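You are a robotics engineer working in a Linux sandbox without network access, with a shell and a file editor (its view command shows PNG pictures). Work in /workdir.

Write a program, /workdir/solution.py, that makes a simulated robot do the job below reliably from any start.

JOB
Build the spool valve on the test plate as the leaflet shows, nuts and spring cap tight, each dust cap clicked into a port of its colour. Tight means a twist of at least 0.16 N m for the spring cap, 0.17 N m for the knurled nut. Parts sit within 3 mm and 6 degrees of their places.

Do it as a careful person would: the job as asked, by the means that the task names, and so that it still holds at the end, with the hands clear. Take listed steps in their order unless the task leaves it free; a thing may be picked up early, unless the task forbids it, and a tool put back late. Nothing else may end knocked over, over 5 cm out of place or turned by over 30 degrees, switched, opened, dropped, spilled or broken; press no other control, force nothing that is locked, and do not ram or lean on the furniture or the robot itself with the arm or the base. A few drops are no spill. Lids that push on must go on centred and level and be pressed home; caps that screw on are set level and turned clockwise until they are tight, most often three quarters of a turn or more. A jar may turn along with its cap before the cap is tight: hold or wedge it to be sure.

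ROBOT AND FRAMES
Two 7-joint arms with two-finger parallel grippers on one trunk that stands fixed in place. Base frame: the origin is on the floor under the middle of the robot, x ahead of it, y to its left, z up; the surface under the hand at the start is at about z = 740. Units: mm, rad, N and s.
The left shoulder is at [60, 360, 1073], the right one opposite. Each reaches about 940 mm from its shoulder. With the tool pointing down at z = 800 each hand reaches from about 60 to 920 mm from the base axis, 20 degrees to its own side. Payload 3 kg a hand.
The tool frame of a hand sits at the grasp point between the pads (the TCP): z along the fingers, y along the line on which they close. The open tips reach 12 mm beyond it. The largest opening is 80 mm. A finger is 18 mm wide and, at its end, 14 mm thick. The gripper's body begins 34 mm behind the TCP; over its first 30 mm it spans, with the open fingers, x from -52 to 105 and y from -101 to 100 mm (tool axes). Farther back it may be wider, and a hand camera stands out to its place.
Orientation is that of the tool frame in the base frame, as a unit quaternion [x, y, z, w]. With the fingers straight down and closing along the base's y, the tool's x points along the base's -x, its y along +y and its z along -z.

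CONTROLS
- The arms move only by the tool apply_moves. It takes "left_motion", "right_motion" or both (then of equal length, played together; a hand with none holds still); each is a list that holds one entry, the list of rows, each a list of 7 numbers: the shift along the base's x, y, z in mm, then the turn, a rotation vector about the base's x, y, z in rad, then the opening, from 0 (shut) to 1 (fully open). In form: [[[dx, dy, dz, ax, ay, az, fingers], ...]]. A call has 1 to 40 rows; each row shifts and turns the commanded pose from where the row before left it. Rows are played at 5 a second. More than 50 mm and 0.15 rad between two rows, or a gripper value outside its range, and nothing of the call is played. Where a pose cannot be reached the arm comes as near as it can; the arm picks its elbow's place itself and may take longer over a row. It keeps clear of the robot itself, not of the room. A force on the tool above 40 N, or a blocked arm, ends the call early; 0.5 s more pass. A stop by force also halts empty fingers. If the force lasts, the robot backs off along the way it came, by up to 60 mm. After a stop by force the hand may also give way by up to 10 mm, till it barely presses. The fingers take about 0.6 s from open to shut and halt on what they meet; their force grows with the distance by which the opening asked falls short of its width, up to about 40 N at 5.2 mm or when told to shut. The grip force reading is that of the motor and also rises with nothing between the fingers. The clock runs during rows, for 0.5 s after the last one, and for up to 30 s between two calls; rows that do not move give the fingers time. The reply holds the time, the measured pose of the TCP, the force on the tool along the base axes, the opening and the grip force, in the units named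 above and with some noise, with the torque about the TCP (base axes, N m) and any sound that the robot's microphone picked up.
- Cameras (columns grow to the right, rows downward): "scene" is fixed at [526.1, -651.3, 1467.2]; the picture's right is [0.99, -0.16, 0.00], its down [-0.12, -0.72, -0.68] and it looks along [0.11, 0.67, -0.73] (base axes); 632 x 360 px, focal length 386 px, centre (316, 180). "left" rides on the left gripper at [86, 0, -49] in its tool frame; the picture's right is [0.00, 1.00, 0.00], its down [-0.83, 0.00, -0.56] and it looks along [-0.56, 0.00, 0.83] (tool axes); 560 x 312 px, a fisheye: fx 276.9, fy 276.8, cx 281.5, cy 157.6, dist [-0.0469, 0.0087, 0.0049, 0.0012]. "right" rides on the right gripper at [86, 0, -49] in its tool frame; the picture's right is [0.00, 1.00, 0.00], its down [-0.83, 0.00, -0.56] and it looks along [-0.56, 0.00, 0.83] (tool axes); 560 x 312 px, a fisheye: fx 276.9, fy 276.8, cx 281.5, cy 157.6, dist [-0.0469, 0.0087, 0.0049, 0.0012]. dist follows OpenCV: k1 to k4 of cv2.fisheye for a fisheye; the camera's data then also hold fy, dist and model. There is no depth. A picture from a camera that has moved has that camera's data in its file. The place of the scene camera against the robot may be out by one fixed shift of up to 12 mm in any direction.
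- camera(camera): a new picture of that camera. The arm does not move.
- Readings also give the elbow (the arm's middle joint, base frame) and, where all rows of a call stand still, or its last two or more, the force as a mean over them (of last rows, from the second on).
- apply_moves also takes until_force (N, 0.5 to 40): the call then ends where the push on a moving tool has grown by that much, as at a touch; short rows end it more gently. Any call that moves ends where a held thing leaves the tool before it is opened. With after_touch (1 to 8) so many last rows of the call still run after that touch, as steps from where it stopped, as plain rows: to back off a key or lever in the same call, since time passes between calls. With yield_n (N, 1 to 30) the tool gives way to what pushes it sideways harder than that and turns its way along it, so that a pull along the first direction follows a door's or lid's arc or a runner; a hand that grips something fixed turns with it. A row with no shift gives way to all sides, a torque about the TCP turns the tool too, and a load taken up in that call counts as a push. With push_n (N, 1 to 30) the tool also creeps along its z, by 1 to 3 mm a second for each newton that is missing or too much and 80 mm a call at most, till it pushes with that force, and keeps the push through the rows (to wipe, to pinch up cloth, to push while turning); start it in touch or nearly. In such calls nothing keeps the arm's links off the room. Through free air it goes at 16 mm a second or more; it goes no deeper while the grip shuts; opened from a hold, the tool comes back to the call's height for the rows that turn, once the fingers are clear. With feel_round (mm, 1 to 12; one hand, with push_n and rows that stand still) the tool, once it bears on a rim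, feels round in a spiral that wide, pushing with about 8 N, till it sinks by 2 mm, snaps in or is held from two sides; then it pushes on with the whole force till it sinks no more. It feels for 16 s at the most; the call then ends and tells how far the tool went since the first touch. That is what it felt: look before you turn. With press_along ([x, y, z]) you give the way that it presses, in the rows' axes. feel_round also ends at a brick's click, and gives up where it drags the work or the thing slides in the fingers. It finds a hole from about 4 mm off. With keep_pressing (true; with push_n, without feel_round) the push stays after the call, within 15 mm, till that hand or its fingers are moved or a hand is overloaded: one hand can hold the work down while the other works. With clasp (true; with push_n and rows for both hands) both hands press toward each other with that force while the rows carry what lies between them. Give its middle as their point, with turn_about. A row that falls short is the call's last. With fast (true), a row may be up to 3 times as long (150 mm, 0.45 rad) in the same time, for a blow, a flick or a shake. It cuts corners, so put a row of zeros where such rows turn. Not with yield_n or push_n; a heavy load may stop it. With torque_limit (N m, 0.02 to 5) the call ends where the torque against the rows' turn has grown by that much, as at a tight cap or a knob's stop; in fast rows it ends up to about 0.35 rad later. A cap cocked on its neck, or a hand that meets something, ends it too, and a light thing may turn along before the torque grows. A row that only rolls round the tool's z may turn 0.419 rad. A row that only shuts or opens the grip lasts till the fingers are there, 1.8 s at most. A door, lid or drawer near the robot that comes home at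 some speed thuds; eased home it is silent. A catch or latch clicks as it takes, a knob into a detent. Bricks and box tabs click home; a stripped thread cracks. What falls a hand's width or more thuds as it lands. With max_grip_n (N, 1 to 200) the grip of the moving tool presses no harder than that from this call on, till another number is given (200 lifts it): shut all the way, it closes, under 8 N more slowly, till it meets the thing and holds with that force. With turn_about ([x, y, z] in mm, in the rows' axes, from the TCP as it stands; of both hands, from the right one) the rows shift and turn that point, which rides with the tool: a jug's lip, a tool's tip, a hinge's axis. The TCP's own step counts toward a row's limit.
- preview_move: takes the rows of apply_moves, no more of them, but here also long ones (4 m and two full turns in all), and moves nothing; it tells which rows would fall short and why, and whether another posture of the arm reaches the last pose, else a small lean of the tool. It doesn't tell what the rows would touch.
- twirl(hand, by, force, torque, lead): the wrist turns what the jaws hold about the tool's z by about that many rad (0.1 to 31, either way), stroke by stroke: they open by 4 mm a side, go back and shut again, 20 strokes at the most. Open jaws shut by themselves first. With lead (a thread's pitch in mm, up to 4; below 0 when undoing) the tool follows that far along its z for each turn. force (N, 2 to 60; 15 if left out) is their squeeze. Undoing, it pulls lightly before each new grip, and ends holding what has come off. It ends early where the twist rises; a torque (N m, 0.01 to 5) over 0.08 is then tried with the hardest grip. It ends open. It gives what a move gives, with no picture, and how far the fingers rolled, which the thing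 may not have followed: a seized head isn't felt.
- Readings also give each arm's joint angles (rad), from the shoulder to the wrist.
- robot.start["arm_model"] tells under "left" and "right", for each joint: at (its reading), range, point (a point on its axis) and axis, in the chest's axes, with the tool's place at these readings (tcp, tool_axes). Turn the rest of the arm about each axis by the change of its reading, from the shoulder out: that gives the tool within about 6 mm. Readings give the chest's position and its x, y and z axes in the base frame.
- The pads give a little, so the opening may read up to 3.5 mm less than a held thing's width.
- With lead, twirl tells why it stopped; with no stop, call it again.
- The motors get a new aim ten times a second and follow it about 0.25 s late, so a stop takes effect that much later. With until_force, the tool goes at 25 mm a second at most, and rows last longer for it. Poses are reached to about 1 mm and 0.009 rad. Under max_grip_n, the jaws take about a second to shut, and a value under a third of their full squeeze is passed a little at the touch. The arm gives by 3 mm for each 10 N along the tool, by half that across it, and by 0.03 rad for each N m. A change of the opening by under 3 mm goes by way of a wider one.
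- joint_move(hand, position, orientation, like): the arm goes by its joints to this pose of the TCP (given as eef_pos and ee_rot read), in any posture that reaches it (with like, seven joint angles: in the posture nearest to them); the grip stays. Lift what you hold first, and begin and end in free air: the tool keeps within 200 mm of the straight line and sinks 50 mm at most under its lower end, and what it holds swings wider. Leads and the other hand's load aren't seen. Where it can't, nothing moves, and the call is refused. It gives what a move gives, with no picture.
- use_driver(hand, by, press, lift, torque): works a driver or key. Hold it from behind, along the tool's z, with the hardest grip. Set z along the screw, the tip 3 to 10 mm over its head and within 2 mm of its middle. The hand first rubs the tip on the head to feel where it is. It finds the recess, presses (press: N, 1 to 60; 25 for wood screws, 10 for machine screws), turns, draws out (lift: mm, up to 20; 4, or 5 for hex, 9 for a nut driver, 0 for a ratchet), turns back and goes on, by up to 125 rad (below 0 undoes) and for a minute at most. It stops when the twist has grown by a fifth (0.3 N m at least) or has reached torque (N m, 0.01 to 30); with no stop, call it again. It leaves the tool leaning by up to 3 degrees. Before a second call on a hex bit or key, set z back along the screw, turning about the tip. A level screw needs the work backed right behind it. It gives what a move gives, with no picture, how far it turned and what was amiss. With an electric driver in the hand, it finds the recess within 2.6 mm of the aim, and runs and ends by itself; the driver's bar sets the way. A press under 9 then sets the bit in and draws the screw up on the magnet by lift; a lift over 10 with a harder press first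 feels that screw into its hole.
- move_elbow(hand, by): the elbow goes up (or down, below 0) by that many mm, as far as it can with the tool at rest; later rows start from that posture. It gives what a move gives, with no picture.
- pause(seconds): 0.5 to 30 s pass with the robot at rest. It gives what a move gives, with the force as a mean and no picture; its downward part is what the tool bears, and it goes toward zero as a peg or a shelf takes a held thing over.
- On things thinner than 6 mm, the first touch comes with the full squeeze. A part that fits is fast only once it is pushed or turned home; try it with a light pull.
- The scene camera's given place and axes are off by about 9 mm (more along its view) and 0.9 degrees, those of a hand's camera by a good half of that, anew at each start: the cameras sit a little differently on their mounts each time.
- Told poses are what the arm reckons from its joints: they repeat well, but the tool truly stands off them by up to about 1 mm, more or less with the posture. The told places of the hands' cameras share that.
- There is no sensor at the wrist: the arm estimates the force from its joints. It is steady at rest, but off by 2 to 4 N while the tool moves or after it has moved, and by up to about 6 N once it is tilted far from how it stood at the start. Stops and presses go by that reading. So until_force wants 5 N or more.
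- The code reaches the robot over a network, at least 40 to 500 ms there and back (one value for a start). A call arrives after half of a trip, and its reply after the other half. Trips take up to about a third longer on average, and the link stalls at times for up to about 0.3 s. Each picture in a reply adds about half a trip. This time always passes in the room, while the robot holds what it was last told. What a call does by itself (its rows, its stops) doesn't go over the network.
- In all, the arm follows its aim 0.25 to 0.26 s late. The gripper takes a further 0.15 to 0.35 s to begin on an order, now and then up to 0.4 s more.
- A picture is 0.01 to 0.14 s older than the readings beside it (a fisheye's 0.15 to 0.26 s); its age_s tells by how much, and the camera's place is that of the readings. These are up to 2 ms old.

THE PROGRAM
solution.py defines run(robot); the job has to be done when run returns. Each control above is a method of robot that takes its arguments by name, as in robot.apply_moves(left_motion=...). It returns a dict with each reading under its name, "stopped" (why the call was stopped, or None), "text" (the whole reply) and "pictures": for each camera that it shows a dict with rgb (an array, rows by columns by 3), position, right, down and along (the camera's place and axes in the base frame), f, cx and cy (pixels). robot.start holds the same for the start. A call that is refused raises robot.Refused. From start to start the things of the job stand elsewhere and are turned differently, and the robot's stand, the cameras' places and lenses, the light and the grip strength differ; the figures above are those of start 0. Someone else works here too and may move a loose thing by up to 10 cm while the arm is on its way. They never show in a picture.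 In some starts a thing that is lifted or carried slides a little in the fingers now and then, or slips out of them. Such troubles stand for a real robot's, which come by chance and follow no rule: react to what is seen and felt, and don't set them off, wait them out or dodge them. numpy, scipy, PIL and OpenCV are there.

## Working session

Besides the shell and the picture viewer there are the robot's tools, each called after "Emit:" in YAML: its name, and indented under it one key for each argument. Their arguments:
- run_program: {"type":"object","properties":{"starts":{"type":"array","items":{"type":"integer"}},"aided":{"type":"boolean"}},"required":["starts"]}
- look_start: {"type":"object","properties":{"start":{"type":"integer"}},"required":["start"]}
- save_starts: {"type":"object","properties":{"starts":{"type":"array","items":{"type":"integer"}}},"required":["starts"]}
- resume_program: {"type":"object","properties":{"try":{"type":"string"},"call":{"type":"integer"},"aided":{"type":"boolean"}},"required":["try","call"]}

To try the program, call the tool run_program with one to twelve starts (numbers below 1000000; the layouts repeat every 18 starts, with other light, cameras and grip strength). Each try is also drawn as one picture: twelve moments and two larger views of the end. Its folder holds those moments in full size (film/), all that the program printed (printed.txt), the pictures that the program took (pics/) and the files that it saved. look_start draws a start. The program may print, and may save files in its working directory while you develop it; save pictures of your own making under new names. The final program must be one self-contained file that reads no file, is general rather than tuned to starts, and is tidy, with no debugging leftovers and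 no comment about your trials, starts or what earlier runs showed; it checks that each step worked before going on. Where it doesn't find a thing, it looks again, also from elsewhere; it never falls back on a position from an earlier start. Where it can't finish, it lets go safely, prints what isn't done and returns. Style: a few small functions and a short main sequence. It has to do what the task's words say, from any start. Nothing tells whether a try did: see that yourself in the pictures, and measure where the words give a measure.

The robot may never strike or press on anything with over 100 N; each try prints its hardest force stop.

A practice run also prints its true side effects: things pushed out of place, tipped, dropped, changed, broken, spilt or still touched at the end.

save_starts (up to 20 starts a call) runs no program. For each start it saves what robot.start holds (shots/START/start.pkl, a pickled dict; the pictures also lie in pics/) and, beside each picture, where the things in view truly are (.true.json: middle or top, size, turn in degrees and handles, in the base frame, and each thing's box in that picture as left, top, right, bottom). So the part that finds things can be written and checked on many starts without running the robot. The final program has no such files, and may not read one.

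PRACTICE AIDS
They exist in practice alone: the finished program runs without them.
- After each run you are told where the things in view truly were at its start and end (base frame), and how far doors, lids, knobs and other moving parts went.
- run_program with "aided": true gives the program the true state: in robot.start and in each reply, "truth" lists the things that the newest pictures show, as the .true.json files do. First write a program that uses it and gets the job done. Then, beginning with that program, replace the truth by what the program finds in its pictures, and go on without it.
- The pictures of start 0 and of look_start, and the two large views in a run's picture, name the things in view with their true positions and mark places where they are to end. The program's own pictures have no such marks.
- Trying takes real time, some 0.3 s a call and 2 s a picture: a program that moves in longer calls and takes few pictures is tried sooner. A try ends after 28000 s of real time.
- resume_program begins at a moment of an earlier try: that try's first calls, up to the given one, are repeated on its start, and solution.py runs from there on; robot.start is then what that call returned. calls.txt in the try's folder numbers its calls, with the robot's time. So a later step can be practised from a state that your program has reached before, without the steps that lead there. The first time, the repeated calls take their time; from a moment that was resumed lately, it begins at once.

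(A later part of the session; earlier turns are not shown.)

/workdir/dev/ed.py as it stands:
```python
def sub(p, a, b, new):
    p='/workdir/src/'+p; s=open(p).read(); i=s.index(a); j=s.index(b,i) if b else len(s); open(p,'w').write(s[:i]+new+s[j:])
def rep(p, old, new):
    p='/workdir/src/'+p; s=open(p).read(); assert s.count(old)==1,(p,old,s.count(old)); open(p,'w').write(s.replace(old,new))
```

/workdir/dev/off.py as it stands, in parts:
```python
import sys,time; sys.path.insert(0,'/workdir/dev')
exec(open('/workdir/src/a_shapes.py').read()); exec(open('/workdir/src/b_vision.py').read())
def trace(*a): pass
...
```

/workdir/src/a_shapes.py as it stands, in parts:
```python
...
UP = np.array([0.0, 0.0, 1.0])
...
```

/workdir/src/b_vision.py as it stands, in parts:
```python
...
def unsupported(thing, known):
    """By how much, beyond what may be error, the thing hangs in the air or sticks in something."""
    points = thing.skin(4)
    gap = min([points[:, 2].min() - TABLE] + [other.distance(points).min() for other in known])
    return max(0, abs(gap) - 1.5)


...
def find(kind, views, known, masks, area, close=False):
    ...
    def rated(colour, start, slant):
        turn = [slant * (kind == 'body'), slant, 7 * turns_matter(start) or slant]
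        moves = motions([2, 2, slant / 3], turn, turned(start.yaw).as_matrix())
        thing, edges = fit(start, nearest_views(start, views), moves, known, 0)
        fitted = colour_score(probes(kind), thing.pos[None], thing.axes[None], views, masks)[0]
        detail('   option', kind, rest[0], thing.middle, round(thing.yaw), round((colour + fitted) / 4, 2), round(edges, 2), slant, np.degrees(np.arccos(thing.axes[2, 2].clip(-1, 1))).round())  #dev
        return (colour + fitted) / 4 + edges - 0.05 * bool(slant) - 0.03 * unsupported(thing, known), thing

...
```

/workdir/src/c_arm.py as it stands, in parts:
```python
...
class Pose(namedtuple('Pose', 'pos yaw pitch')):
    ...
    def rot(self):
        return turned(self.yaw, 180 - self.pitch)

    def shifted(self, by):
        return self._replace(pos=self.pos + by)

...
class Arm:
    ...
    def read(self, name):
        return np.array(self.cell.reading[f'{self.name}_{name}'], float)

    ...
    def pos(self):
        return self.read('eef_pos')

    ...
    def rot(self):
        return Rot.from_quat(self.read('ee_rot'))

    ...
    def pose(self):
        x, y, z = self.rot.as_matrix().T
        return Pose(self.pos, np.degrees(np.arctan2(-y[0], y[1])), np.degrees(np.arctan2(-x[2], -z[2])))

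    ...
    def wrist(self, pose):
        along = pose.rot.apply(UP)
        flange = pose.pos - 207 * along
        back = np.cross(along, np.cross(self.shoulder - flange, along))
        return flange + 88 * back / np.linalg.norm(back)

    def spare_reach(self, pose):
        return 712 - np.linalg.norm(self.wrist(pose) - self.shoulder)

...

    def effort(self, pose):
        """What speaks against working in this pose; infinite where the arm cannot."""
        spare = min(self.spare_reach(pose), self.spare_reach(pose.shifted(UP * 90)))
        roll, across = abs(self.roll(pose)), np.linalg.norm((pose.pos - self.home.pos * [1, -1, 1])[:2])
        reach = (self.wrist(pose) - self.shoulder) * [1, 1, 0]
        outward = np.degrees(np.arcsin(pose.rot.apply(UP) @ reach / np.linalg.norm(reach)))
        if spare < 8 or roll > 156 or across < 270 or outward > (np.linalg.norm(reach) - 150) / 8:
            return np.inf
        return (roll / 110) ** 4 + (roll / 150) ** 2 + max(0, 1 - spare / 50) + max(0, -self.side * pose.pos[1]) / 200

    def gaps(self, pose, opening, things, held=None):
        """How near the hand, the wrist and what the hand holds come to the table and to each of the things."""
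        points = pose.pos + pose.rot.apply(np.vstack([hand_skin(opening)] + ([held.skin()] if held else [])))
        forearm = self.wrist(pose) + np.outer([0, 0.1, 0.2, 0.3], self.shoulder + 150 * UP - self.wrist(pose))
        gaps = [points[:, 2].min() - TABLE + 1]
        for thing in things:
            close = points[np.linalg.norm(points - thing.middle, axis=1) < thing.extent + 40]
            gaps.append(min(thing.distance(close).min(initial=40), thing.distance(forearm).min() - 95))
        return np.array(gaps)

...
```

```bash
cd /workdir; export OMP_NUM_THREADS=1; python3 - <<'E'
exec(open('/workdir/dev/ed.py').read())
rep('b_vision.py',"        return (colour + fitted) / 4 + edges - 0.05 * bool(slant) - 0.03 * unsupported(thing, known), thing","""        dot_due = (kind == 'spool') * thing.axes[2, 2]
        return (colour + fitted) / 4 + edges - 0.05 * bool(slant) - 0.03 * unsupported(thing, known) - 0.08 * dot_due, thing""")
E
cat dev/p4.py | head -30; time python3 dev/p4.py | cut -c1-250; cat dev/p6.py
```

```text
import glob,sys
exec(open('/workdir/dev/off.py').read())
for f in ('c_arm','d_cell','e_plan'): exec(open(f'/workdir/src/{f}.py').read())
from data import survey as survey0
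HEAD=49
def d(m): return f"{m.arm.name[0]} y{wrap(m.grasp.yaw):.0f} p{m.grasp.pitch:.0f}>{wrap(m.release.yaw):.0f},{m.release.pitch:.0f} c{m.cost:.1f}"
def setup(s):
    S,T=survey0(s); TT=[truth_thing(t) for t in T]
    for t,q in zip(list(TT),T):
        if q['tilt']>45 and t.kind=='yellow': TT[TT.index(t)]=Thing('yellow',np.array(q['centre'])-turned(HEAD,90).apply(UP*11),turned(HEAD,90))
    cell=Cell(types.SimpleNamespace(start={})); cell.fixed=[Thing('plate',PL[s]),Thing('walls',PL[s])]+[t for t in TT if t.kind in('leaflet','holder')]; cell.loose=[t for t in TT if t.kind not in('leaflet','holder')]
    return cell
def job(s):
    cell=setup(s); out=f'{s}: '; t0=time.time()
    for i in range(12):
        x=awkward_part(cell,STEPS)
        if not x: break
        try: m=plan_room(cell,*x)
        except Trouble as e: out+=str(e)+'!!!'; break
        out+=f'\n   ({x[0].kind}/{x[1].kind}) {m.part.kind} {m.part.pos[:2]} {d(m)} to {m.goal.pos} up {m.goal.upright}'
        cell.loose.remove(m.part); cell.loose.append(m.goal)
    out+='\n   '
    for step in STEPS:
        m=plan_step(cell,step,cell.loose,cell.things)
        if not m: out+='FAIL'; break
        if m.grasp.pitch and step.kind not in COLOURED or abs(m.grasp.pitch)>30 or m.cost>6: out+=f'{step.kind} {d(m)}; '
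        cell.loose.remove(m.part); cell.fixed.append(m.goal)
    return out+f' {time.time()-t0:.0f}s'
if __name__=='__main__':
  from multiprocessing import Pool
0: 
   seat l y165 p-15>-90,-15 c6.9;  20s
1: 
    18s
2: 
   (sleeve/sleeve) sleeve [770.  35.] l y-60 p0>-90,0 c0.7 to [440.5  30.  740. ] up True
    24s
3: 
   (green/green) green [709.   9.] l y0 p0>-90,0 c0.8 to [440.5  20.  740. ] up True
   seat r y38 p15>75,15 c5.8;  39s
4: 
   body r y7 p33>0,33 c3.8;  25s
5: 
   (sleeve/sleeve) sleeve [765.  59.] l y-68 p0>-90,0 c0.5 to [490.5 -30.  740. ] up True
   (nut/nut) nut [ 860. -151.] r y22 p15>75,15 c3.4 to [ 490.5 -150.   740. ] up True
   (cap/cap) cap [811.  -9.] l y-38 p25>-90,25 c3.3 to [400.5  60.  740. ] up True
   spring l y-38 p25>-75,25 c4.2;  19s
6: 
   (nut/nut) nut [ 836. -207.] r y-8 p15>75,15 c3.4 to [ 430.5 -120.   740. ] up True
   (yellow/yellow) yellow [834. -13.] r y38 p25>90,25 c2.6 to [400.5  30.  740. ] up True
    27s
7: 
   (nut/nut) nut [805. -55.] r y22 p15>75,15 c3.2 to [ 400.5 -140.   740. ] up True
   yellow r y0 p-15>150,-15 c8.7;  18s
8: 
   (nut/nut) nut [ 500. -164.] r y120 p0>90,0 c0.8 to [430.5 110.  740. ] up True
   (nut/nut) nut [ 759. -154.] r y60 p0>90,0 c0.1 to [490.5  20.  740. ] up True
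   yellow r y38 p33>60,33 c3.3;  19s
9: 
    19s
10: 
    18s
11: 
    19s
12: 
   (sleeve/sleeve) sleeve [794.   6.] r y45 p25>75,25 c2.9 to [430.5 -80.  740. ] up True
   (nut/nut) nut [800. -44.] r y38 p15>90,15 c3.2 to [490.5  10.  740. ] up True
   yellow r y90 p33>60,33 c3.8;  26s
13: 
   (nut/nut) nut [ 844. -112.] r y45 p15>75,15 c3.8 to [510.5 -80.  740. ] up True
   (cap/cap) cap [ 864. -237.] r y30 p25>75,25 c2.9 to [ 450.5 -200.   740. ] up True
   (yellow/yellow) yellow [ 758.78 -241.3 ] r y49 p0>135,0 c1.6 to [488.28  32.22 749.7 ] up False
   (yellow/yellow) yellow [488.28  32.22] r y135 p-53>75,37 c3.6 to [480.5  40.  740. ] up True
   sleeve r y45 p15>60,15 c5.6; spool l y-52 p25>-60,25 c4.5; seat l y-15 p25>-60,25 c4.5; spring l y-60 p25>-45,25 c3.8;  34s
14: 
   (sleeve/sleeve) sleeve [747.  33.] l y-68 p0>-105,0 c0.8 to [ 410.5 -110.   740. ] up True
    21s
15: 
   (cap/cap) cap [ 855. -279.] r y22 p15>75,15 c2.7 to [ 540.5 -110.   740. ] up True
   body r y36 p33>0,33 c4.3; spool l y-68 p25>-60,25 c4.5; seat l y-60 p25>-60,25 c4.3; yellow r y82 p33>60,33 c3.4;  23s
16: 
    15s
17: 
    19s
exec(open("/workdir/dev/p5.py").read().split("\ndef job")[0])
def make(seed):
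    rng=np.random.default_rng(seed); lay=int(rng.integers(18)); cell=setup(lay); k=int(rng.integers(12)); 
    if len(sys.argv)>3: k=int(rng.choice([i for i,s in enumerate(STEPS) if s.kind in sys.argv[3:]]))
    for st in STEPS[:k+1]:
        cell.loose.remove(next(p for p in cell.loose if p.kind==st.kind))
        if st is not STEPS[k]: cell.fixed.append(placed(st,cell.plate))
    kind=STEPS[k].kind; R=[r for r in rests(kind) if r[0] not in (70,110)]
    while True:
        pitch,lift=R[1] if rng.random()<.6 else R[rng.integers(len(R))]
        p=rest_at(kind,pitch,lift,cell.plate.world([-30,0,0])[:2]+rng.normal(0,[80,110]),rng.uniform(-180,180),cell.fixed[:4])
        if min(t.distance(p.skin(4)).min() for t in cell.things)>-.7: break
    # half of the lying ones roll on till they touch something
    if pitch==90 and rng.random()<.5 and p.middle[2]<765:
        way=np.cross(UP,p.axes[:,2]); way*=np.sign(way@(cell.plate.pos-p.pos))
        for _ in range(120):
            q=Thing(kind,p.pos+way,p.rot)
            if min(t.distance(q.skin(4)).min() for t in cell.things)<.3: break
            p=q
    cell.loose.append(p); return cell,k,p,lay,pitch
def job(seed):
    t0=time.time(); cell,k,p,lay,pitch=make(seed); ok,out=solve(cell,STEPS[k:k+1])
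    return ok,f'{seed} L{lay} {p.kind} t{pitch} at {cell.plate.local(p.middle).round()} y{p.yaw:.0f} {out} {time.time()-t0:.0f}s'
if __name__=='__main__':
  from multiprocessing import Pool
  n=0
  with Pool(2) as P:
    for ok,o in P.imap(job,range(int(sys.argv[1]),int(sys.argv[2]))):
        n+=ok
        if not ok or 'askew' in o: print(ok,o[:230],flush=True)
  print(n,'solved')
real	3m30.394s
user	6m40.541s
sys	0m0.168s
```

```bash
cd /workdir; export OMP_NUM_THREADS=1; python3 - <<'E'
exec(open('/workdir/dev/ed.py').read())
sub('c_arm.py',"    def effort(self, pose):","    def gaps(",'''    def strain(self, pose):
        """By about how many degrees the tool leans farther out than the forearm; the wrist bends little that way."""
        reach = (self.wrist(pose) - self.shoulder) * [1, 1, 0]
        length = np.linalg.norm(reach)
        return max(0, np.degrees(np.arcsin(pose.rot.apply(UP) @ reach / length)) - (length - 330) / 8)

    def effort(self, pose):
        """What speaks against working in this pose; infinite where the arm cannot."""
        spare = min(self.spare_reach(pose), self.spare_reach(pose.shifted(UP * 90)))
        roll, across = abs(self.roll(pose)), np.linalg.norm((pose.pos - self.home.pos * [1, -1, 1])[:2])
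        if spare < 8 or roll > 156 or across < 270 or self.strain(pose) > 21:
            return np.inf
        return ((roll / 110) ** 4 + (roll / 150) ** 2 + max(0, 1 - spare / 50) + self.strain(pose) / 12
                + max(0, -self.side * pose.pos[1]) / 200)

''')
E
sed -i 's/        elif l.startswith(.ASIDE.)/        elif l.startswith("INPLACE"): out+=" INPLACE"\n&/' dev/rc.py; python3 dev/p4.py | cut -c1-200 | grep -i 'fail\|!!\|yellow/\|Error'; python3 dev/build.py quick dev/x3.py
```

```text
   (yellow/yellow) yellow [834. -13.] r y38 p25>120,25 c2.6 to [400.5  30.  740. ] up True
   (yellow/yellow) yellow [ 758.78 -241.3 ] r y49 p0>135,0 c1.6 to [488.28  32.22 749.7 ] up False
   (yellow/yellow) yellow [488.28  32.22] r y135 p-53>150,37 c3.8 to [450.5  40.  740. ] up True
1526 lines
```

Emit:
run_program:
  starts: [18,19,21,22,25,26,29,33,34,35]
  aided: true

```text
start 18: the program ran to its end; ended at 1663 s after 829 calls; force stops 0; side effects: none; picture: runs/023_start18/film.png
truly, at the start (base frame, mm): valve body middle [733.0, 188.0, 779.0], turned 119.0 degrees; bronze sleeve middle [547.0, 187.0, 784.0], turned 90.0 degrees; passed spool middle [635.0, 190.0, 790.0], turned -74.0 degrees; spring seat middle [765.0, 1.0, 750.0], turned 171.0 degrees; coil spring middle [463.0, -40.0, 753.0], turned -114.0 degrees; spring cap middle [717.0, -290.0, 775.0], turned -52.0 degrees; knurled nut middle [647.0, -223.0, 748.0], turned 160.0 degrees; knurled nut middle [461.0, -223.0, 748.0], turned 9.0 degrees; red dust cap middle [686.0, -380.0, 751.0], turned -99.0 degrees; yellow dust cap middle [724.0, -87.0, 751.0], turned -162.0 degrees; yellow dust cap middle [728.0, -226.0, 751.0], turned 34.0 degrees; green dust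 cap middle [649.0, -286.0, 751.0], turned -171.0 degrees; plug holder middle [561.0, -305.0, 750.0], turned -90.0 degrees
truly, at the end (base frame, mm): valve body middle [651.0, -30.0, 804.0], turned 91.0 degrees; bronze sleeve middle [651.0, -30.0, 809.0], turned -23.0 degrees; passed spool middle [652.0, -30.0, 815.0], turned -81.0 degrees; spring seat middle [652.0, -30.0, 868.0], turned 136.0 degrees; coil spring middle [652.0, -30.0, 883.0], turned -114.0 degrees; spring cap middle [651.0, -30.0, 868.0], turned 26.0 degrees; knurled nut middle [651.0, 28.0, 790.0], turned 138.0 degrees; knurled nut middle [651.0, -88.0, 790.0], turned -150.0 degrees; red dust cap middle [581.0, 45.0, 767.0], turned -54.0 degrees; yellow dust cap middle [581.0, -55.0, 767.0], turned 122.0 degrees; yellow dust cap middle [581.0, -5.0, 767.0], turned 94.0 degrees; green dust cap middle [581.0, -105.0, 767.0], turned -149.0 degrees; plug holder middle [561.0, -305.0, 750.0], turned -90.0 degrees
Mishap: the body has slipped.
Mishap: the left arm did not get to [651. -31. 945.]: dropped.
Mishap: the spring does not go in.
Mishap: the right arm did not get to [651. -31. 972.]: dropped.
The valve is built.

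start 19: the program ran to its end; ended at 1643 s after 890 calls; force stops 0; side effects: none; picture: runs/023_start19/film.png
truly, at the start (base frame, mm): valve body middle [741.0, 303.0, 779.0], turned -55.0 degrees; bronze sleeve middle [681.0, 172.0, 784.0], turned 171.0 degrees; passed spool middle [487.0, 309.0, 790.0], turned -115.0 degrees; spring seat middle [773.0, 137.0, 750.0], turned -170.0 degrees; coil spring middle [557.0, 359.0, 753.0], turned -40.0 degrees; spring cap middle [703.0, -149.0, 775.0], turned -166.0 degrees; knurled nut middle [752.0, -22.0, 748.0], turned -160.0 degrees; knurled nut middle [387.0, -133.0, 748.0], turned -140.0 degrees; red dust cap middle [631.0, -336.0, 751.0], turned -180.0 degrees; yellow dust cap middle [462.0, 113.0, 751.0], turned -88.0 degrees; yellow dust cap middle [733.0, -297.0, 751.0], turned -90.0 degrees; green dust cap middle [590.0, -127.0, 751.0], turned -81.0 degrees; plug holder middle [561.0, -255.0, 750.0], turned -90.0 degrees; leaflet middle [919.0, -51.0, 873.0], turned -88.0 degrees
truly, at the end (base frame, mm): valve body middle [651.0, 20.0, 804.0], turned -89.0 degrees; spring cap middle [651.0, 20.0, 868.0], turned -150.0 degrees; knurled nut middle [651.0, 78.0, 790.0], turned 140.0 degrees; knurled nut middle [651.0, -38.0, 790.0], turned 38.0 degrees; red dust cap middle [581.0, 95.0, 767.0], turned -112.0 degrees; yellow dust cap middle [581.0, 45.0, 767.0], turned -49.0 degrees; yellow dust cap middle [581.0, -5.0, 767.0], turned -83.0 degrees; green dust cap middle [581.0, -55.0, 767.0], turned -73.0 degrees; plug holder middle [561.0, -255.0, 750.0], turned -90.0 degrees
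Mishap: the fingers did not shut on the nut.
Mishap: the sleeve has slipped.
Mishap: the left arm did not get to [650.  20. 968.]: dropped.
Mishap: the spring does not go in.
Mishap: the cap has slipped.
The valve is built.

start 21: the program ran to its end; ended at 2056 s after 1019 calls; force stops 0; side effects: none; picture: runs/023_start21/film.png
truly, at the start (base frame, mm): valve body middle [591.0, 190.0, 779.0], turned 30.0 degrees; bronze sleeve middle [770.0, 164.0, 784.0], turned 68.0 degrees; passed spool middle [484.0, 228.0, 790.0], turned -60.0 degrees; spring seat middle [780.0, -1.0, 750.0], turned -128.0 degrees; coil spring middle [734.0, 311.0, 753.0], turned 116.0 degrees; spring cap middle [766.0, -351.0, 775.0], turned -121.0 degrees; knurled nut middle [632.0, -300.0, 748.0], turned -150.0 degrees; knurled nut middle [428.0, -175.0, 748.0], turned -82.0 degrees; red dust cap middle [755.0, -219.0, 751.0], turned -122.0 degrees; yellow dust cap middle [707.0, -65.0, 751.0], turned 99.0 degrees; yellow dust cap middle [490.0, -345.0, 751.0], turned 161.0 degrees; green dust cap middle [709.0, 9.0, 751.0], turned -127.0 degrees; plug holder middle [561.0, -255.0, 750.0], turned -90.0 degrees
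truly, at the end (base frame, mm): valve body middle [651.0, 20.0, 804.0], turned 91.0 degrees; bronze sleeve middle [651.0, 20.0, 809.0], turned 45.0 degrees; passed spool middle [651.0, 20.0, 815.0], turned 39.0 degrees; spring seat middle [652.0, 21.0, 868.0], turned -93.0 degrees; coil spring middle [651.0, 21.0, 883.0], turned 93.0 degrees; spring cap middle [651.0, 20.0, 868.0], turned -180.0 degrees; knurled nut middle [651.0, -38.0, 790.0], turned 97.0 degrees; knurled nut middle [651.0, 78.0, 790.0], turned -104.0 degrees; red dust cap middle [581.0, 95.0, 767.0], turned -92.0 degrees; yellow dust cap middle [581.0, -5.0, 767.0], turned -110.0 degrees; yellow dust cap middle [581.0, 45.0, 767.0], turned -110.0 degrees; green dust cap middle [581.0, -55.0, 767.0], turned 111.0 degrees; plug holder middle [561.0, -255.0, 750.0], turned -90.0 degrees
Mishap: the left arm did not get to [650.  20. 860.]: dropped.
Mishap: the right arm did not get to [650. 110. 817.]: dropped.
Mishap: the left arm did not get to [650.  20. 969.]: dropped.
Mishap: the seat is not where it was.
Mishap: the right arm did not get to [650.  20. 973.]: dropped.
The valve is built.

start 22: the program ran to its end; ended at 2794 s after 1684 calls; force stops 0; side effects: none; picture: runs/023_start22/film.png
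truly, at the start (base frame, mm): valve body middle [822.0, -30.0, 779.0], turned -83.0 degrees; bronze sleeve middle [654.0, 164.0, 784.0], turned -4.0 degrees; passed spool middle [725.0, 168.0, 790.0], turned -115.0 degrees; spring seat middle [812.0, 257.0, 750.0], turned 38.0 degrees; coil spring middle [567.0, 21.0, 753.0], turned -30.0 degrees; spring cap middle [805.0, -389.0, 775.0], turned -128.0 degrees; knurled nut middle [514.0, -335.0, 748.0], turned -87.0 degrees; knurled nut middle [577.0, -90.0, 748.0], turned -33.0 degrees; red dust cap middle [760.0, -123.0, 751.0], turned 176.0 degrees; yellow dust cap middle [587.0, 80.0, 751.0], turned 110.0 degrees; yellow dust cap middle [674.0, -274.0, 751.0], turned -179.0 degrees; green dust cap middle [823.0, -284.0, 751.0], turned -149.0 degrees; plug holder middle [611.0, -305.0, 750.0], turned -90.0 degrees
truly, at the end (base frame, mm): valve body middle [701.0, -30.0, 804.0], turned -89.0 degrees; spring cap middle [701.0, -30.0, 868.0], turned -97.0 degrees; knurled nut middle [701.0, 28.0, 790.0], turned 47.0 degrees; knurled nut middle [701.0, -88.0, 790.0], turned -87.0 degrees; red dust cap middle [631.0, 45.0, 767.0], turned -86.0 degrees; yellow dust cap middle [631.0, -5.0, 767.0], turned -100.0 degrees; yellow dust cap middle [631.0, -55.0, 767.0], turned -127.0 degrees; green dust cap middle [631.0, -105.0, 767.0], turned -135.0 degrees; plug holder middle [611.0, -305.0, 750.0], turned -90.0 degrees
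Mishap: the body has slipped.
Mishap: the left arm did not get to [ 702. -120.  817.]: dropped.
Mishap: the right arm did not get to [702.  60. 817.]: dropped.
Mishap: the fingers did not shut on the nut.
Mishap: the fingers met something at the nut.
Mishap: the right arm did not get to [469. -37. 767.]: stopped in row 15 (right hand): the held thing left the tool; the commanded pose is now the measured one.
Mishap: the left arm did not get to [702. -30. 968.]: dropped.
Mishap: the seat has slipped.
Mishap: the right arm did not get to [632.  -5. 798.]: dropped.
Mishap: the green has slipped.
The valve is built.

start 25: the program ran to its end; ended at 2154 s after 1275 calls; force stops 0; side effects: none; picture: runs/023_start25/film.png
truly, at the start (base frame, mm): valve body middle [715.0, 339.0, 779.0], turned 20.0 degrees; bronze sleeve middle [660.0, 98.0, 784.0], turned -116.0 degrees; passed spool middle [627.0, 176.0, 790.0], turned -122.0 degrees; spring seat middle [532.0, -150.0, 750.0], turned 93.0 degrees; coil spring middle [478.0, -40.0, 753.0], turned 63.0 degrees; spring cap middle [707.0, -271.0, 775.0], turned -105.0 degrees; knurled nut middle [805.0, -55.0, 748.0], turned -27.0 degrees; knurled nut middle [774.0, -334.0, 748.0], turned -34.0 degrees; red dust cap middle [785.0, -392.0, 751.0], turned 115.0 degrees; yellow dust cap middle [704.0, -477.0, 751.0], turned 82.0 degrees; yellow dust cap middle [752.0, -125.0, 751.0], turned -169.0 degrees; green dust cap middle [797.0, -269.0, 751.0], turned -31.0 degrees; plug holder middle [611.0, -355.0, 750.0], turned -90.0 degrees
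truly, at the end (base frame, mm): valve body middle [701.0, -80.0, 804.0], turned -89.0 degrees; spring cap middle [701.0, -80.0, 868.0], turned -149.0 degrees; knurled nut middle [701.0, -138.0, 790.0], turned -116.0 degrees; knurled nut middle [701.0, -22.0, 790.0], turned -9.0 degrees; red dust cap middle [631.0, -5.0, 767.0], turned 160.0 degrees; yellow dust cap middle [631.0, -105.0, 767.0], turned 100.0 degrees; yellow dust cap middle [631.0, -55.0, 767.0], turned -41.0 degrees; green dust cap middle [631.0, -155.0, 767.0], turned 1.0 degrees; plug holder middle [611.0, -356.0, 750.0], turned -90.0 degrees
Mishap: the fingers did not shut on the nut.
Mishap: the left arm did not get to [701. -78. 968.]: dropped.
Mishap: the seat has slipped.
Mishap: the right arm did not get to [701. -78. 972.]: dropped.
Mishap: the fingers did not shut on the cap.
Mishap: the right arm did not get to [631. -53. 806.]: dropped.
Mishap: the right arm did not get to [ 631. -153.  804.]: dropped.
The valve is built.

start 26: the program ran to its end; ended at 1565 s after 786 calls; force stops 0; side effects: none; picture: runs/023_start26/film.png
truly, at the start (base frame, mm): valve body middle [815.0, 353.0, 779.0], turned 142.0 degrees; bronze sleeve middle [552.0, 366.0, 784.0], turned -111.0 degrees; passed spool middle [629.0, 409.0, 790.0], turned -127.0 degrees; spring seat middle [548.0, 112.0, 750.0], turned -107.0 degrees; coil spring middle [578.0, 256.0, 753.0], turned -170.0 degrees; spring cap middle [806.0, 139.0, 775.0], turned -130.0 degrees; knurled nut middle [500.0, -164.0, 748.0], turned 103.0 degrees; knurled nut middle [759.0, -154.0, 748.0], turned -51.0 degrees; red dust cap middle [640.0, -225.0, 751.0], turned 171.0 degrees; yellow dust cap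 middle [837.0, -28.0, 751.0], turned -18.0 degrees; yellow dust cap middle [545.0, -186.0, 751.0], turned -71.0 degrees; green dust cap middle [700.0, -70.0, 751.0], turned 71.0 degrees; plug holder middle [611.0, -105.0, 750.0], turned -90.0 degrees
truly, at the end (base frame, mm): valve body middle [701.0, 170.0, 804.0], turned 90.0 degrees; spring cap middle [701.0, 170.0, 868.0], turned -130.0 degrees; knurled nut middle [701.0, 112.0, 790.0], turned 49.0 degrees; knurled nut middle [701.0, 228.0, 790.0], turned 131.0 degrees; red dust cap middle [631.0, 245.0, 767.0], turned -167.0 degrees; yellow dust cap middle [631.0, 145.0, 767.0], turned 4.0 degrees; yellow dust cap middle [631.0, 195.0, 767.0], turned -124.0 degrees; green dust cap middle [631.0, 95.0, 767.0], turned 79.0 degrees
Mishap: the left arm did not get to [701. 170. 968.]: dropped.
Mishap: the spool does not go in.
Mishap: the spool is not where it was.
The valve is built.

start 29: the program ran to its end; ended at 2341 s after 1495 calls; force stops 0; side effects: sv cap on the floor; picture: runs/023_start29/film.png
truly, at the start (base frame, mm): valve body middle [594.0, 146.0, 779.0], turned 40.0 degrees; bronze sleeve middle [566.0, 422.0, 784.0], turned 106.0 degrees; passed spool middle [529.0, 271.0, 790.0], turned -122.0 degrees; spring seat middle [734.0, -68.0, 750.0], turned -66.0 degrees; coil spring middle [616.0, 298.0, 753.0], turned 157.0 degrees; spring cap middle [389.0, -311.0, 775.0], turned 82.0 degrees; knurled nut middle [472.0, 29.0, 748.0], turned 165.0 degrees; knurled nut middle [726.0, -135.0, 748.0], turned -62.0 degrees; red dust cap middle [519.0, -170.0, 751.0], turned 146.0 degrees; yellow dust cap middle [494.0, -108.0, 751.0], turned 100.0 degrees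; yellow dust cap middle [626.0, -359.0, 751.0], turned -136.0 degrees; green dust cap middle [729.0, -181.0, 751.0], turned 178.0 degrees; plug holder middle [561.0, -305.0, 750.0], turned -90.0 degrees
truly, at the end (base frame, mm): valve body middle [650.0, -30.0, 804.0], turned 90.0 degrees; bronze sleeve middle [650.0, -30.0, 809.0], turned 68.0 degrees; passed spool middle [650.0, -30.0, 815.0], turned -143.0 degrees; spring seat middle [650.0, -29.0, 868.0], turned -6.0 degrees; coil spring middle [650.0, -29.0, 883.0], turned 135.0 degrees; knurled nut middle [651.0, -88.0, 790.0], turned 140.0 degrees; knurled nut middle [651.0, 28.0, 790.0], turned -37.0 degrees; red dust cap middle [441.0, 3.0, 751.0], turned -43.0 degrees; yellow dust cap middle [494.0, -108.0, 751.0], turned 100.0 degrees; yellow dust cap middle [626.0, -359.0, 751.0], turned -136.0 degrees; green dust cap middle [729.0, -181.0, 751.0], turned 178.0 degrees; plug holder middle [561.0, -305.0, 750.0], turned -90.0 degrees
Mishap: the fingers did not shut on the nut.
Mishap: the left arm did not get to [650. -31. 959.]: dropped.
Mishap: the right arm did not get to [651. -30. 972.]: dropped.
Mishap: the cap is not to be had.
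Mishap: the cap is not to be had.
Mishap: the cap is not to be had.
Mishap: the cap is not to be had.
Mishap: the cap is not to be had.
Mishap: the cap is not to be had.
Mishap: the cap is not to be had.
Mishap: the cap is not to be had.
Mishap: the cap is not to be had.
Stopped, as the cap could not be put in. Not done: cap, red, yellow, yellow, green.

start 33: the program ran to its end; ended at 1505 s after 874 calls; force stops 0; side effects: none; picture: runs/023_start33/film.png
truly, at the start (base frame, mm): valve body middle [854.0, -3.0, 779.0], turned -54.0 degrees; bronze sleeve middle [560.0, 143.0, 784.0], turned 58.0 degrees; passed spool middle [691.0, 135.0, 790.0], turned -105.0 degrees; spring seat middle [824.0, 175.0, 750.0], turned 129.0 degrees; coil spring middle [642.0, 71.0, 753.0], turned 10.0 degrees; spring cap middle [855.0, -279.0, 775.0], turned 8.0 degrees; knurled nut middle [598.0, -337.0, 748.0], turned 177.0 degrees; knurled nut middle [662.0, -215.0, 748.0], turned -136.0 degrees; red dust cap middle [685.0, -262.0, 751.0], turned 26.0 degrees; yellow dust cap middle [845.0, -156.0, 751.0], turned 121.0 degrees; yellow dust cap middle [576.0, -282.0, 751.0], turned 44.0 degrees; green dust cap middle [640.0, -40.0, 751.0], turned 39.0 degrees; plug holder middle [715.0, -378.0, 750.0], turned -91.0 degrees
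truly, at the end (base frame, mm): valve body middle [751.0, -80.0, 804.0], turned -89.0 degrees; spring cap middle [751.0, -80.0, 868.0], turned 45.0 degrees; knurled nut middle [751.0, -138.0, 790.0], turned 27.0 degrees; knurled nut middle [751.0, -22.0, 790.0], turned -158.0 degrees; red dust cap middle [681.0, -5.0, 767.0], turned 4.0 degrees; yellow dust cap middle [681.0, -105.0, 767.0], turned 98.0 degrees; yellow dust cap middle [681.0, -55.0, 767.0], turned 111.0 degrees; green dust cap middle [681.0, -155.0, 767.0], turned 99.0 degrees; plug holder middle [715.0, -378.0, 750.0], turned -91.0 degrees
Mishap: the right arm did not get to [750. -79. 945.]: dropped.
Mishap: the spool has slipped.
Mishap: the seat does not go in.
Mishap: the right arm did not get to [750. -79. 972.]: dropped.
The valve is built.

start 34: the program ran to its end; ended at 2805 s after 1552 calls; force stops 0; side effects: none; picture: runs/023_start34/film.png
truly, at the start (base frame, mm): valve body middle [652.0, 368.0, 779.0], turned 26.0 degrees; bronze sleeve middle [562.0, 202.0, 784.0], turned 142.0 degrees; passed spool middle [722.0, 244.0, 790.0], turned -109.0 degrees; spring seat middle [695.0, 190.0, 750.0], turned -87.0 degrees; coil spring middle [540.0, 84.0, 753.0], turned -63.0 degrees; spring cap middle [455.0, -350.0, 775.0], turned -20.0 degrees; knurled nut middle [553.0, -205.0, 748.0], turned -99.0 degrees; knurled nut middle [577.0, -30.0, 748.0], turned 5.0 degrees; red dust cap middle [676.0, -189.0, 751.0], turned -67.0 degrees; yellow dust cap middle [834.0, -271.0, 751.0], turned -79.0 degrees; yellow dust cap middle [834.0, -200.0, 751.0], turned 36.0 degrees; green dust cap middle [618.0, -460.0, 751.0], turned 103.0 degrees; plug holder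 middle [611.0, -305.0, 750.0], turned -90.0 degrees
truly, at the end (base frame, mm): valve body middle [701.0, -30.0, 804.0], turned -90.0 degrees; bronze sleeve middle [701.0, -30.0, 809.0], turned 135.0 degrees; passed spool middle [701.0, -30.0, 815.0], turned -138.0 degrees; spring seat middle [701.0, -30.0, 868.0], turned -108.0 degrees; coil spring middle [701.0, -30.0, 883.0], turned -61.0 degrees; spring cap middle [492.0, -32.0, 775.0], turned -136.0 degrees; knurled nut middle [701.0, 28.0, 790.0], turned -39.0 degrees; knurled nut middle [701.0, -88.0, 790.0], turned -99.0 degrees; red dust cap middle [676.0, -189.0, 751.0], turned -67.0 degrees; yellow dust cap middle [834.0, -271.0, 751.0], turned -79.0 degrees; yellow dust cap middle [834.0, -200.0, 751.0], turned 36.0 degrees; green dust cap middle [618.0, -460.0, 751.0], turned 103.0 degrees; plug holder middle [611.0, -305.0, 750.0], turned -90.0 degrees
Mishap: the right arm did not get to [701.  59. 817.]: dropped.
Mishap: the sleeve has slipped.
Mishap: the left arm did not get to [701. -31. 968.]: dropped.
Mishap: the left arm did not get to [701. -31. 968.]: stopped in row 9 (left hand): the held thing left the tool; the commanded pose is now the measured one.
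Mishap: the left arm did not get to [701. -31. 894.]: dropped.
Mishap: the right arm did not get to [701. -31. 972.]: dropped.
Mishap: the cap is not to be had.
Mishap: the cap is not to be had.
Mishap: the cap is not to be had.
Mishap: the cap is not to be had.
Mishap: the cap is not to be had.
Mishap: the cap is not to be had.
Mishap: the cap is not to be had.
Mishap: the cap is not to be had.
Mishap: the cap is not to be had.
Stopped, as the cap could not be put in. Not done: cap, red, yellow, yellow, green.

start 35: the program ran to its end; ended at 1678 s after 809 calls; force stops 0; side effects: none; picture: runs/023_start35/film.png
truly, at the start (base frame, mm): valve body middle [687.0, 178.0, 779.0], turned -8.0 degrees; bronze sleeve middle [436.0, -66.0, 784.0], turned -167.0 degrees; passed spool middle [674.0, 275.0, 790.0], turned -89.0 degrees; spring seat middle [493.0, 0.0, 750.0], turned 95.0 degrees; coil spring middle [580.0, 214.0, 753.0], turned -50.0 degrees; spring cap middle [500.0, -120.0, 775.0], turned -9.0 degrees; knurled nut middle [380.0, -126.0, 748.0], turned -73.0 degrees; knurled nut middle [530.0, -227.0, 748.0], turned -90.0 degrees; red dust cap middle [775.0, -287.0, 751.0], turned -119.0 degrees; yellow dust cap middle [703.0, -127.0, 751.0], turned -179.0 degrees; yellow dust cap middle [715.0, -219.0, 751.0], turned 138.0 degrees; green dust cap middle [656.0, -403.0, 751.0], turned -78.0 degrees; plug holder middle [561.0, -355.0, 750.0], turned -90.0 degrees
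truly, at the end (base frame, mm): valve body middle [651.0, -80.0, 804.0], turned 91.0 degrees; bronze sleeve middle [651.0, -80.0, 809.0], turned -179.0 degrees; spring seat middle [651.0, -80.0, 868.0], turned 126.0 degrees; coil spring middle [651.0, -80.0, 883.0], turned -61.0 degrees; spring cap middle [651.0, -80.0, 868.0], turned -8.0 degrees; knurled nut middle [651.0, -22.0, 790.0], turned -61.0 degrees; knurled nut middle [651.0, -138.0, 790.0], turned 58.0 degrees; red dust cap middle [581.0, -5.0, 767.0], turned -80.0 degrees; yellow dust cap middle [581.0, -105.0, 767.0], turned -29.0 degrees; yellow dust cap middle [581.0, -55.0, 767.0], turned 144.0 degrees; green dust cap middle [581.0, -155.0, 767.0], turned -42.0 degrees; plug holder middle [561.0, -355.0, 750.0], turned -90.0 degrees
Mishap: the left arm did not get to [650. -79. 859.]: stopped in row 20 (left hand): the held thing left the tool; the commanded pose is now the measured one.
Mishap: the sleeve has slipped.
Mishap: the left arm did not get to [650. -79. 968.]: dropped.
The valve is built.
```

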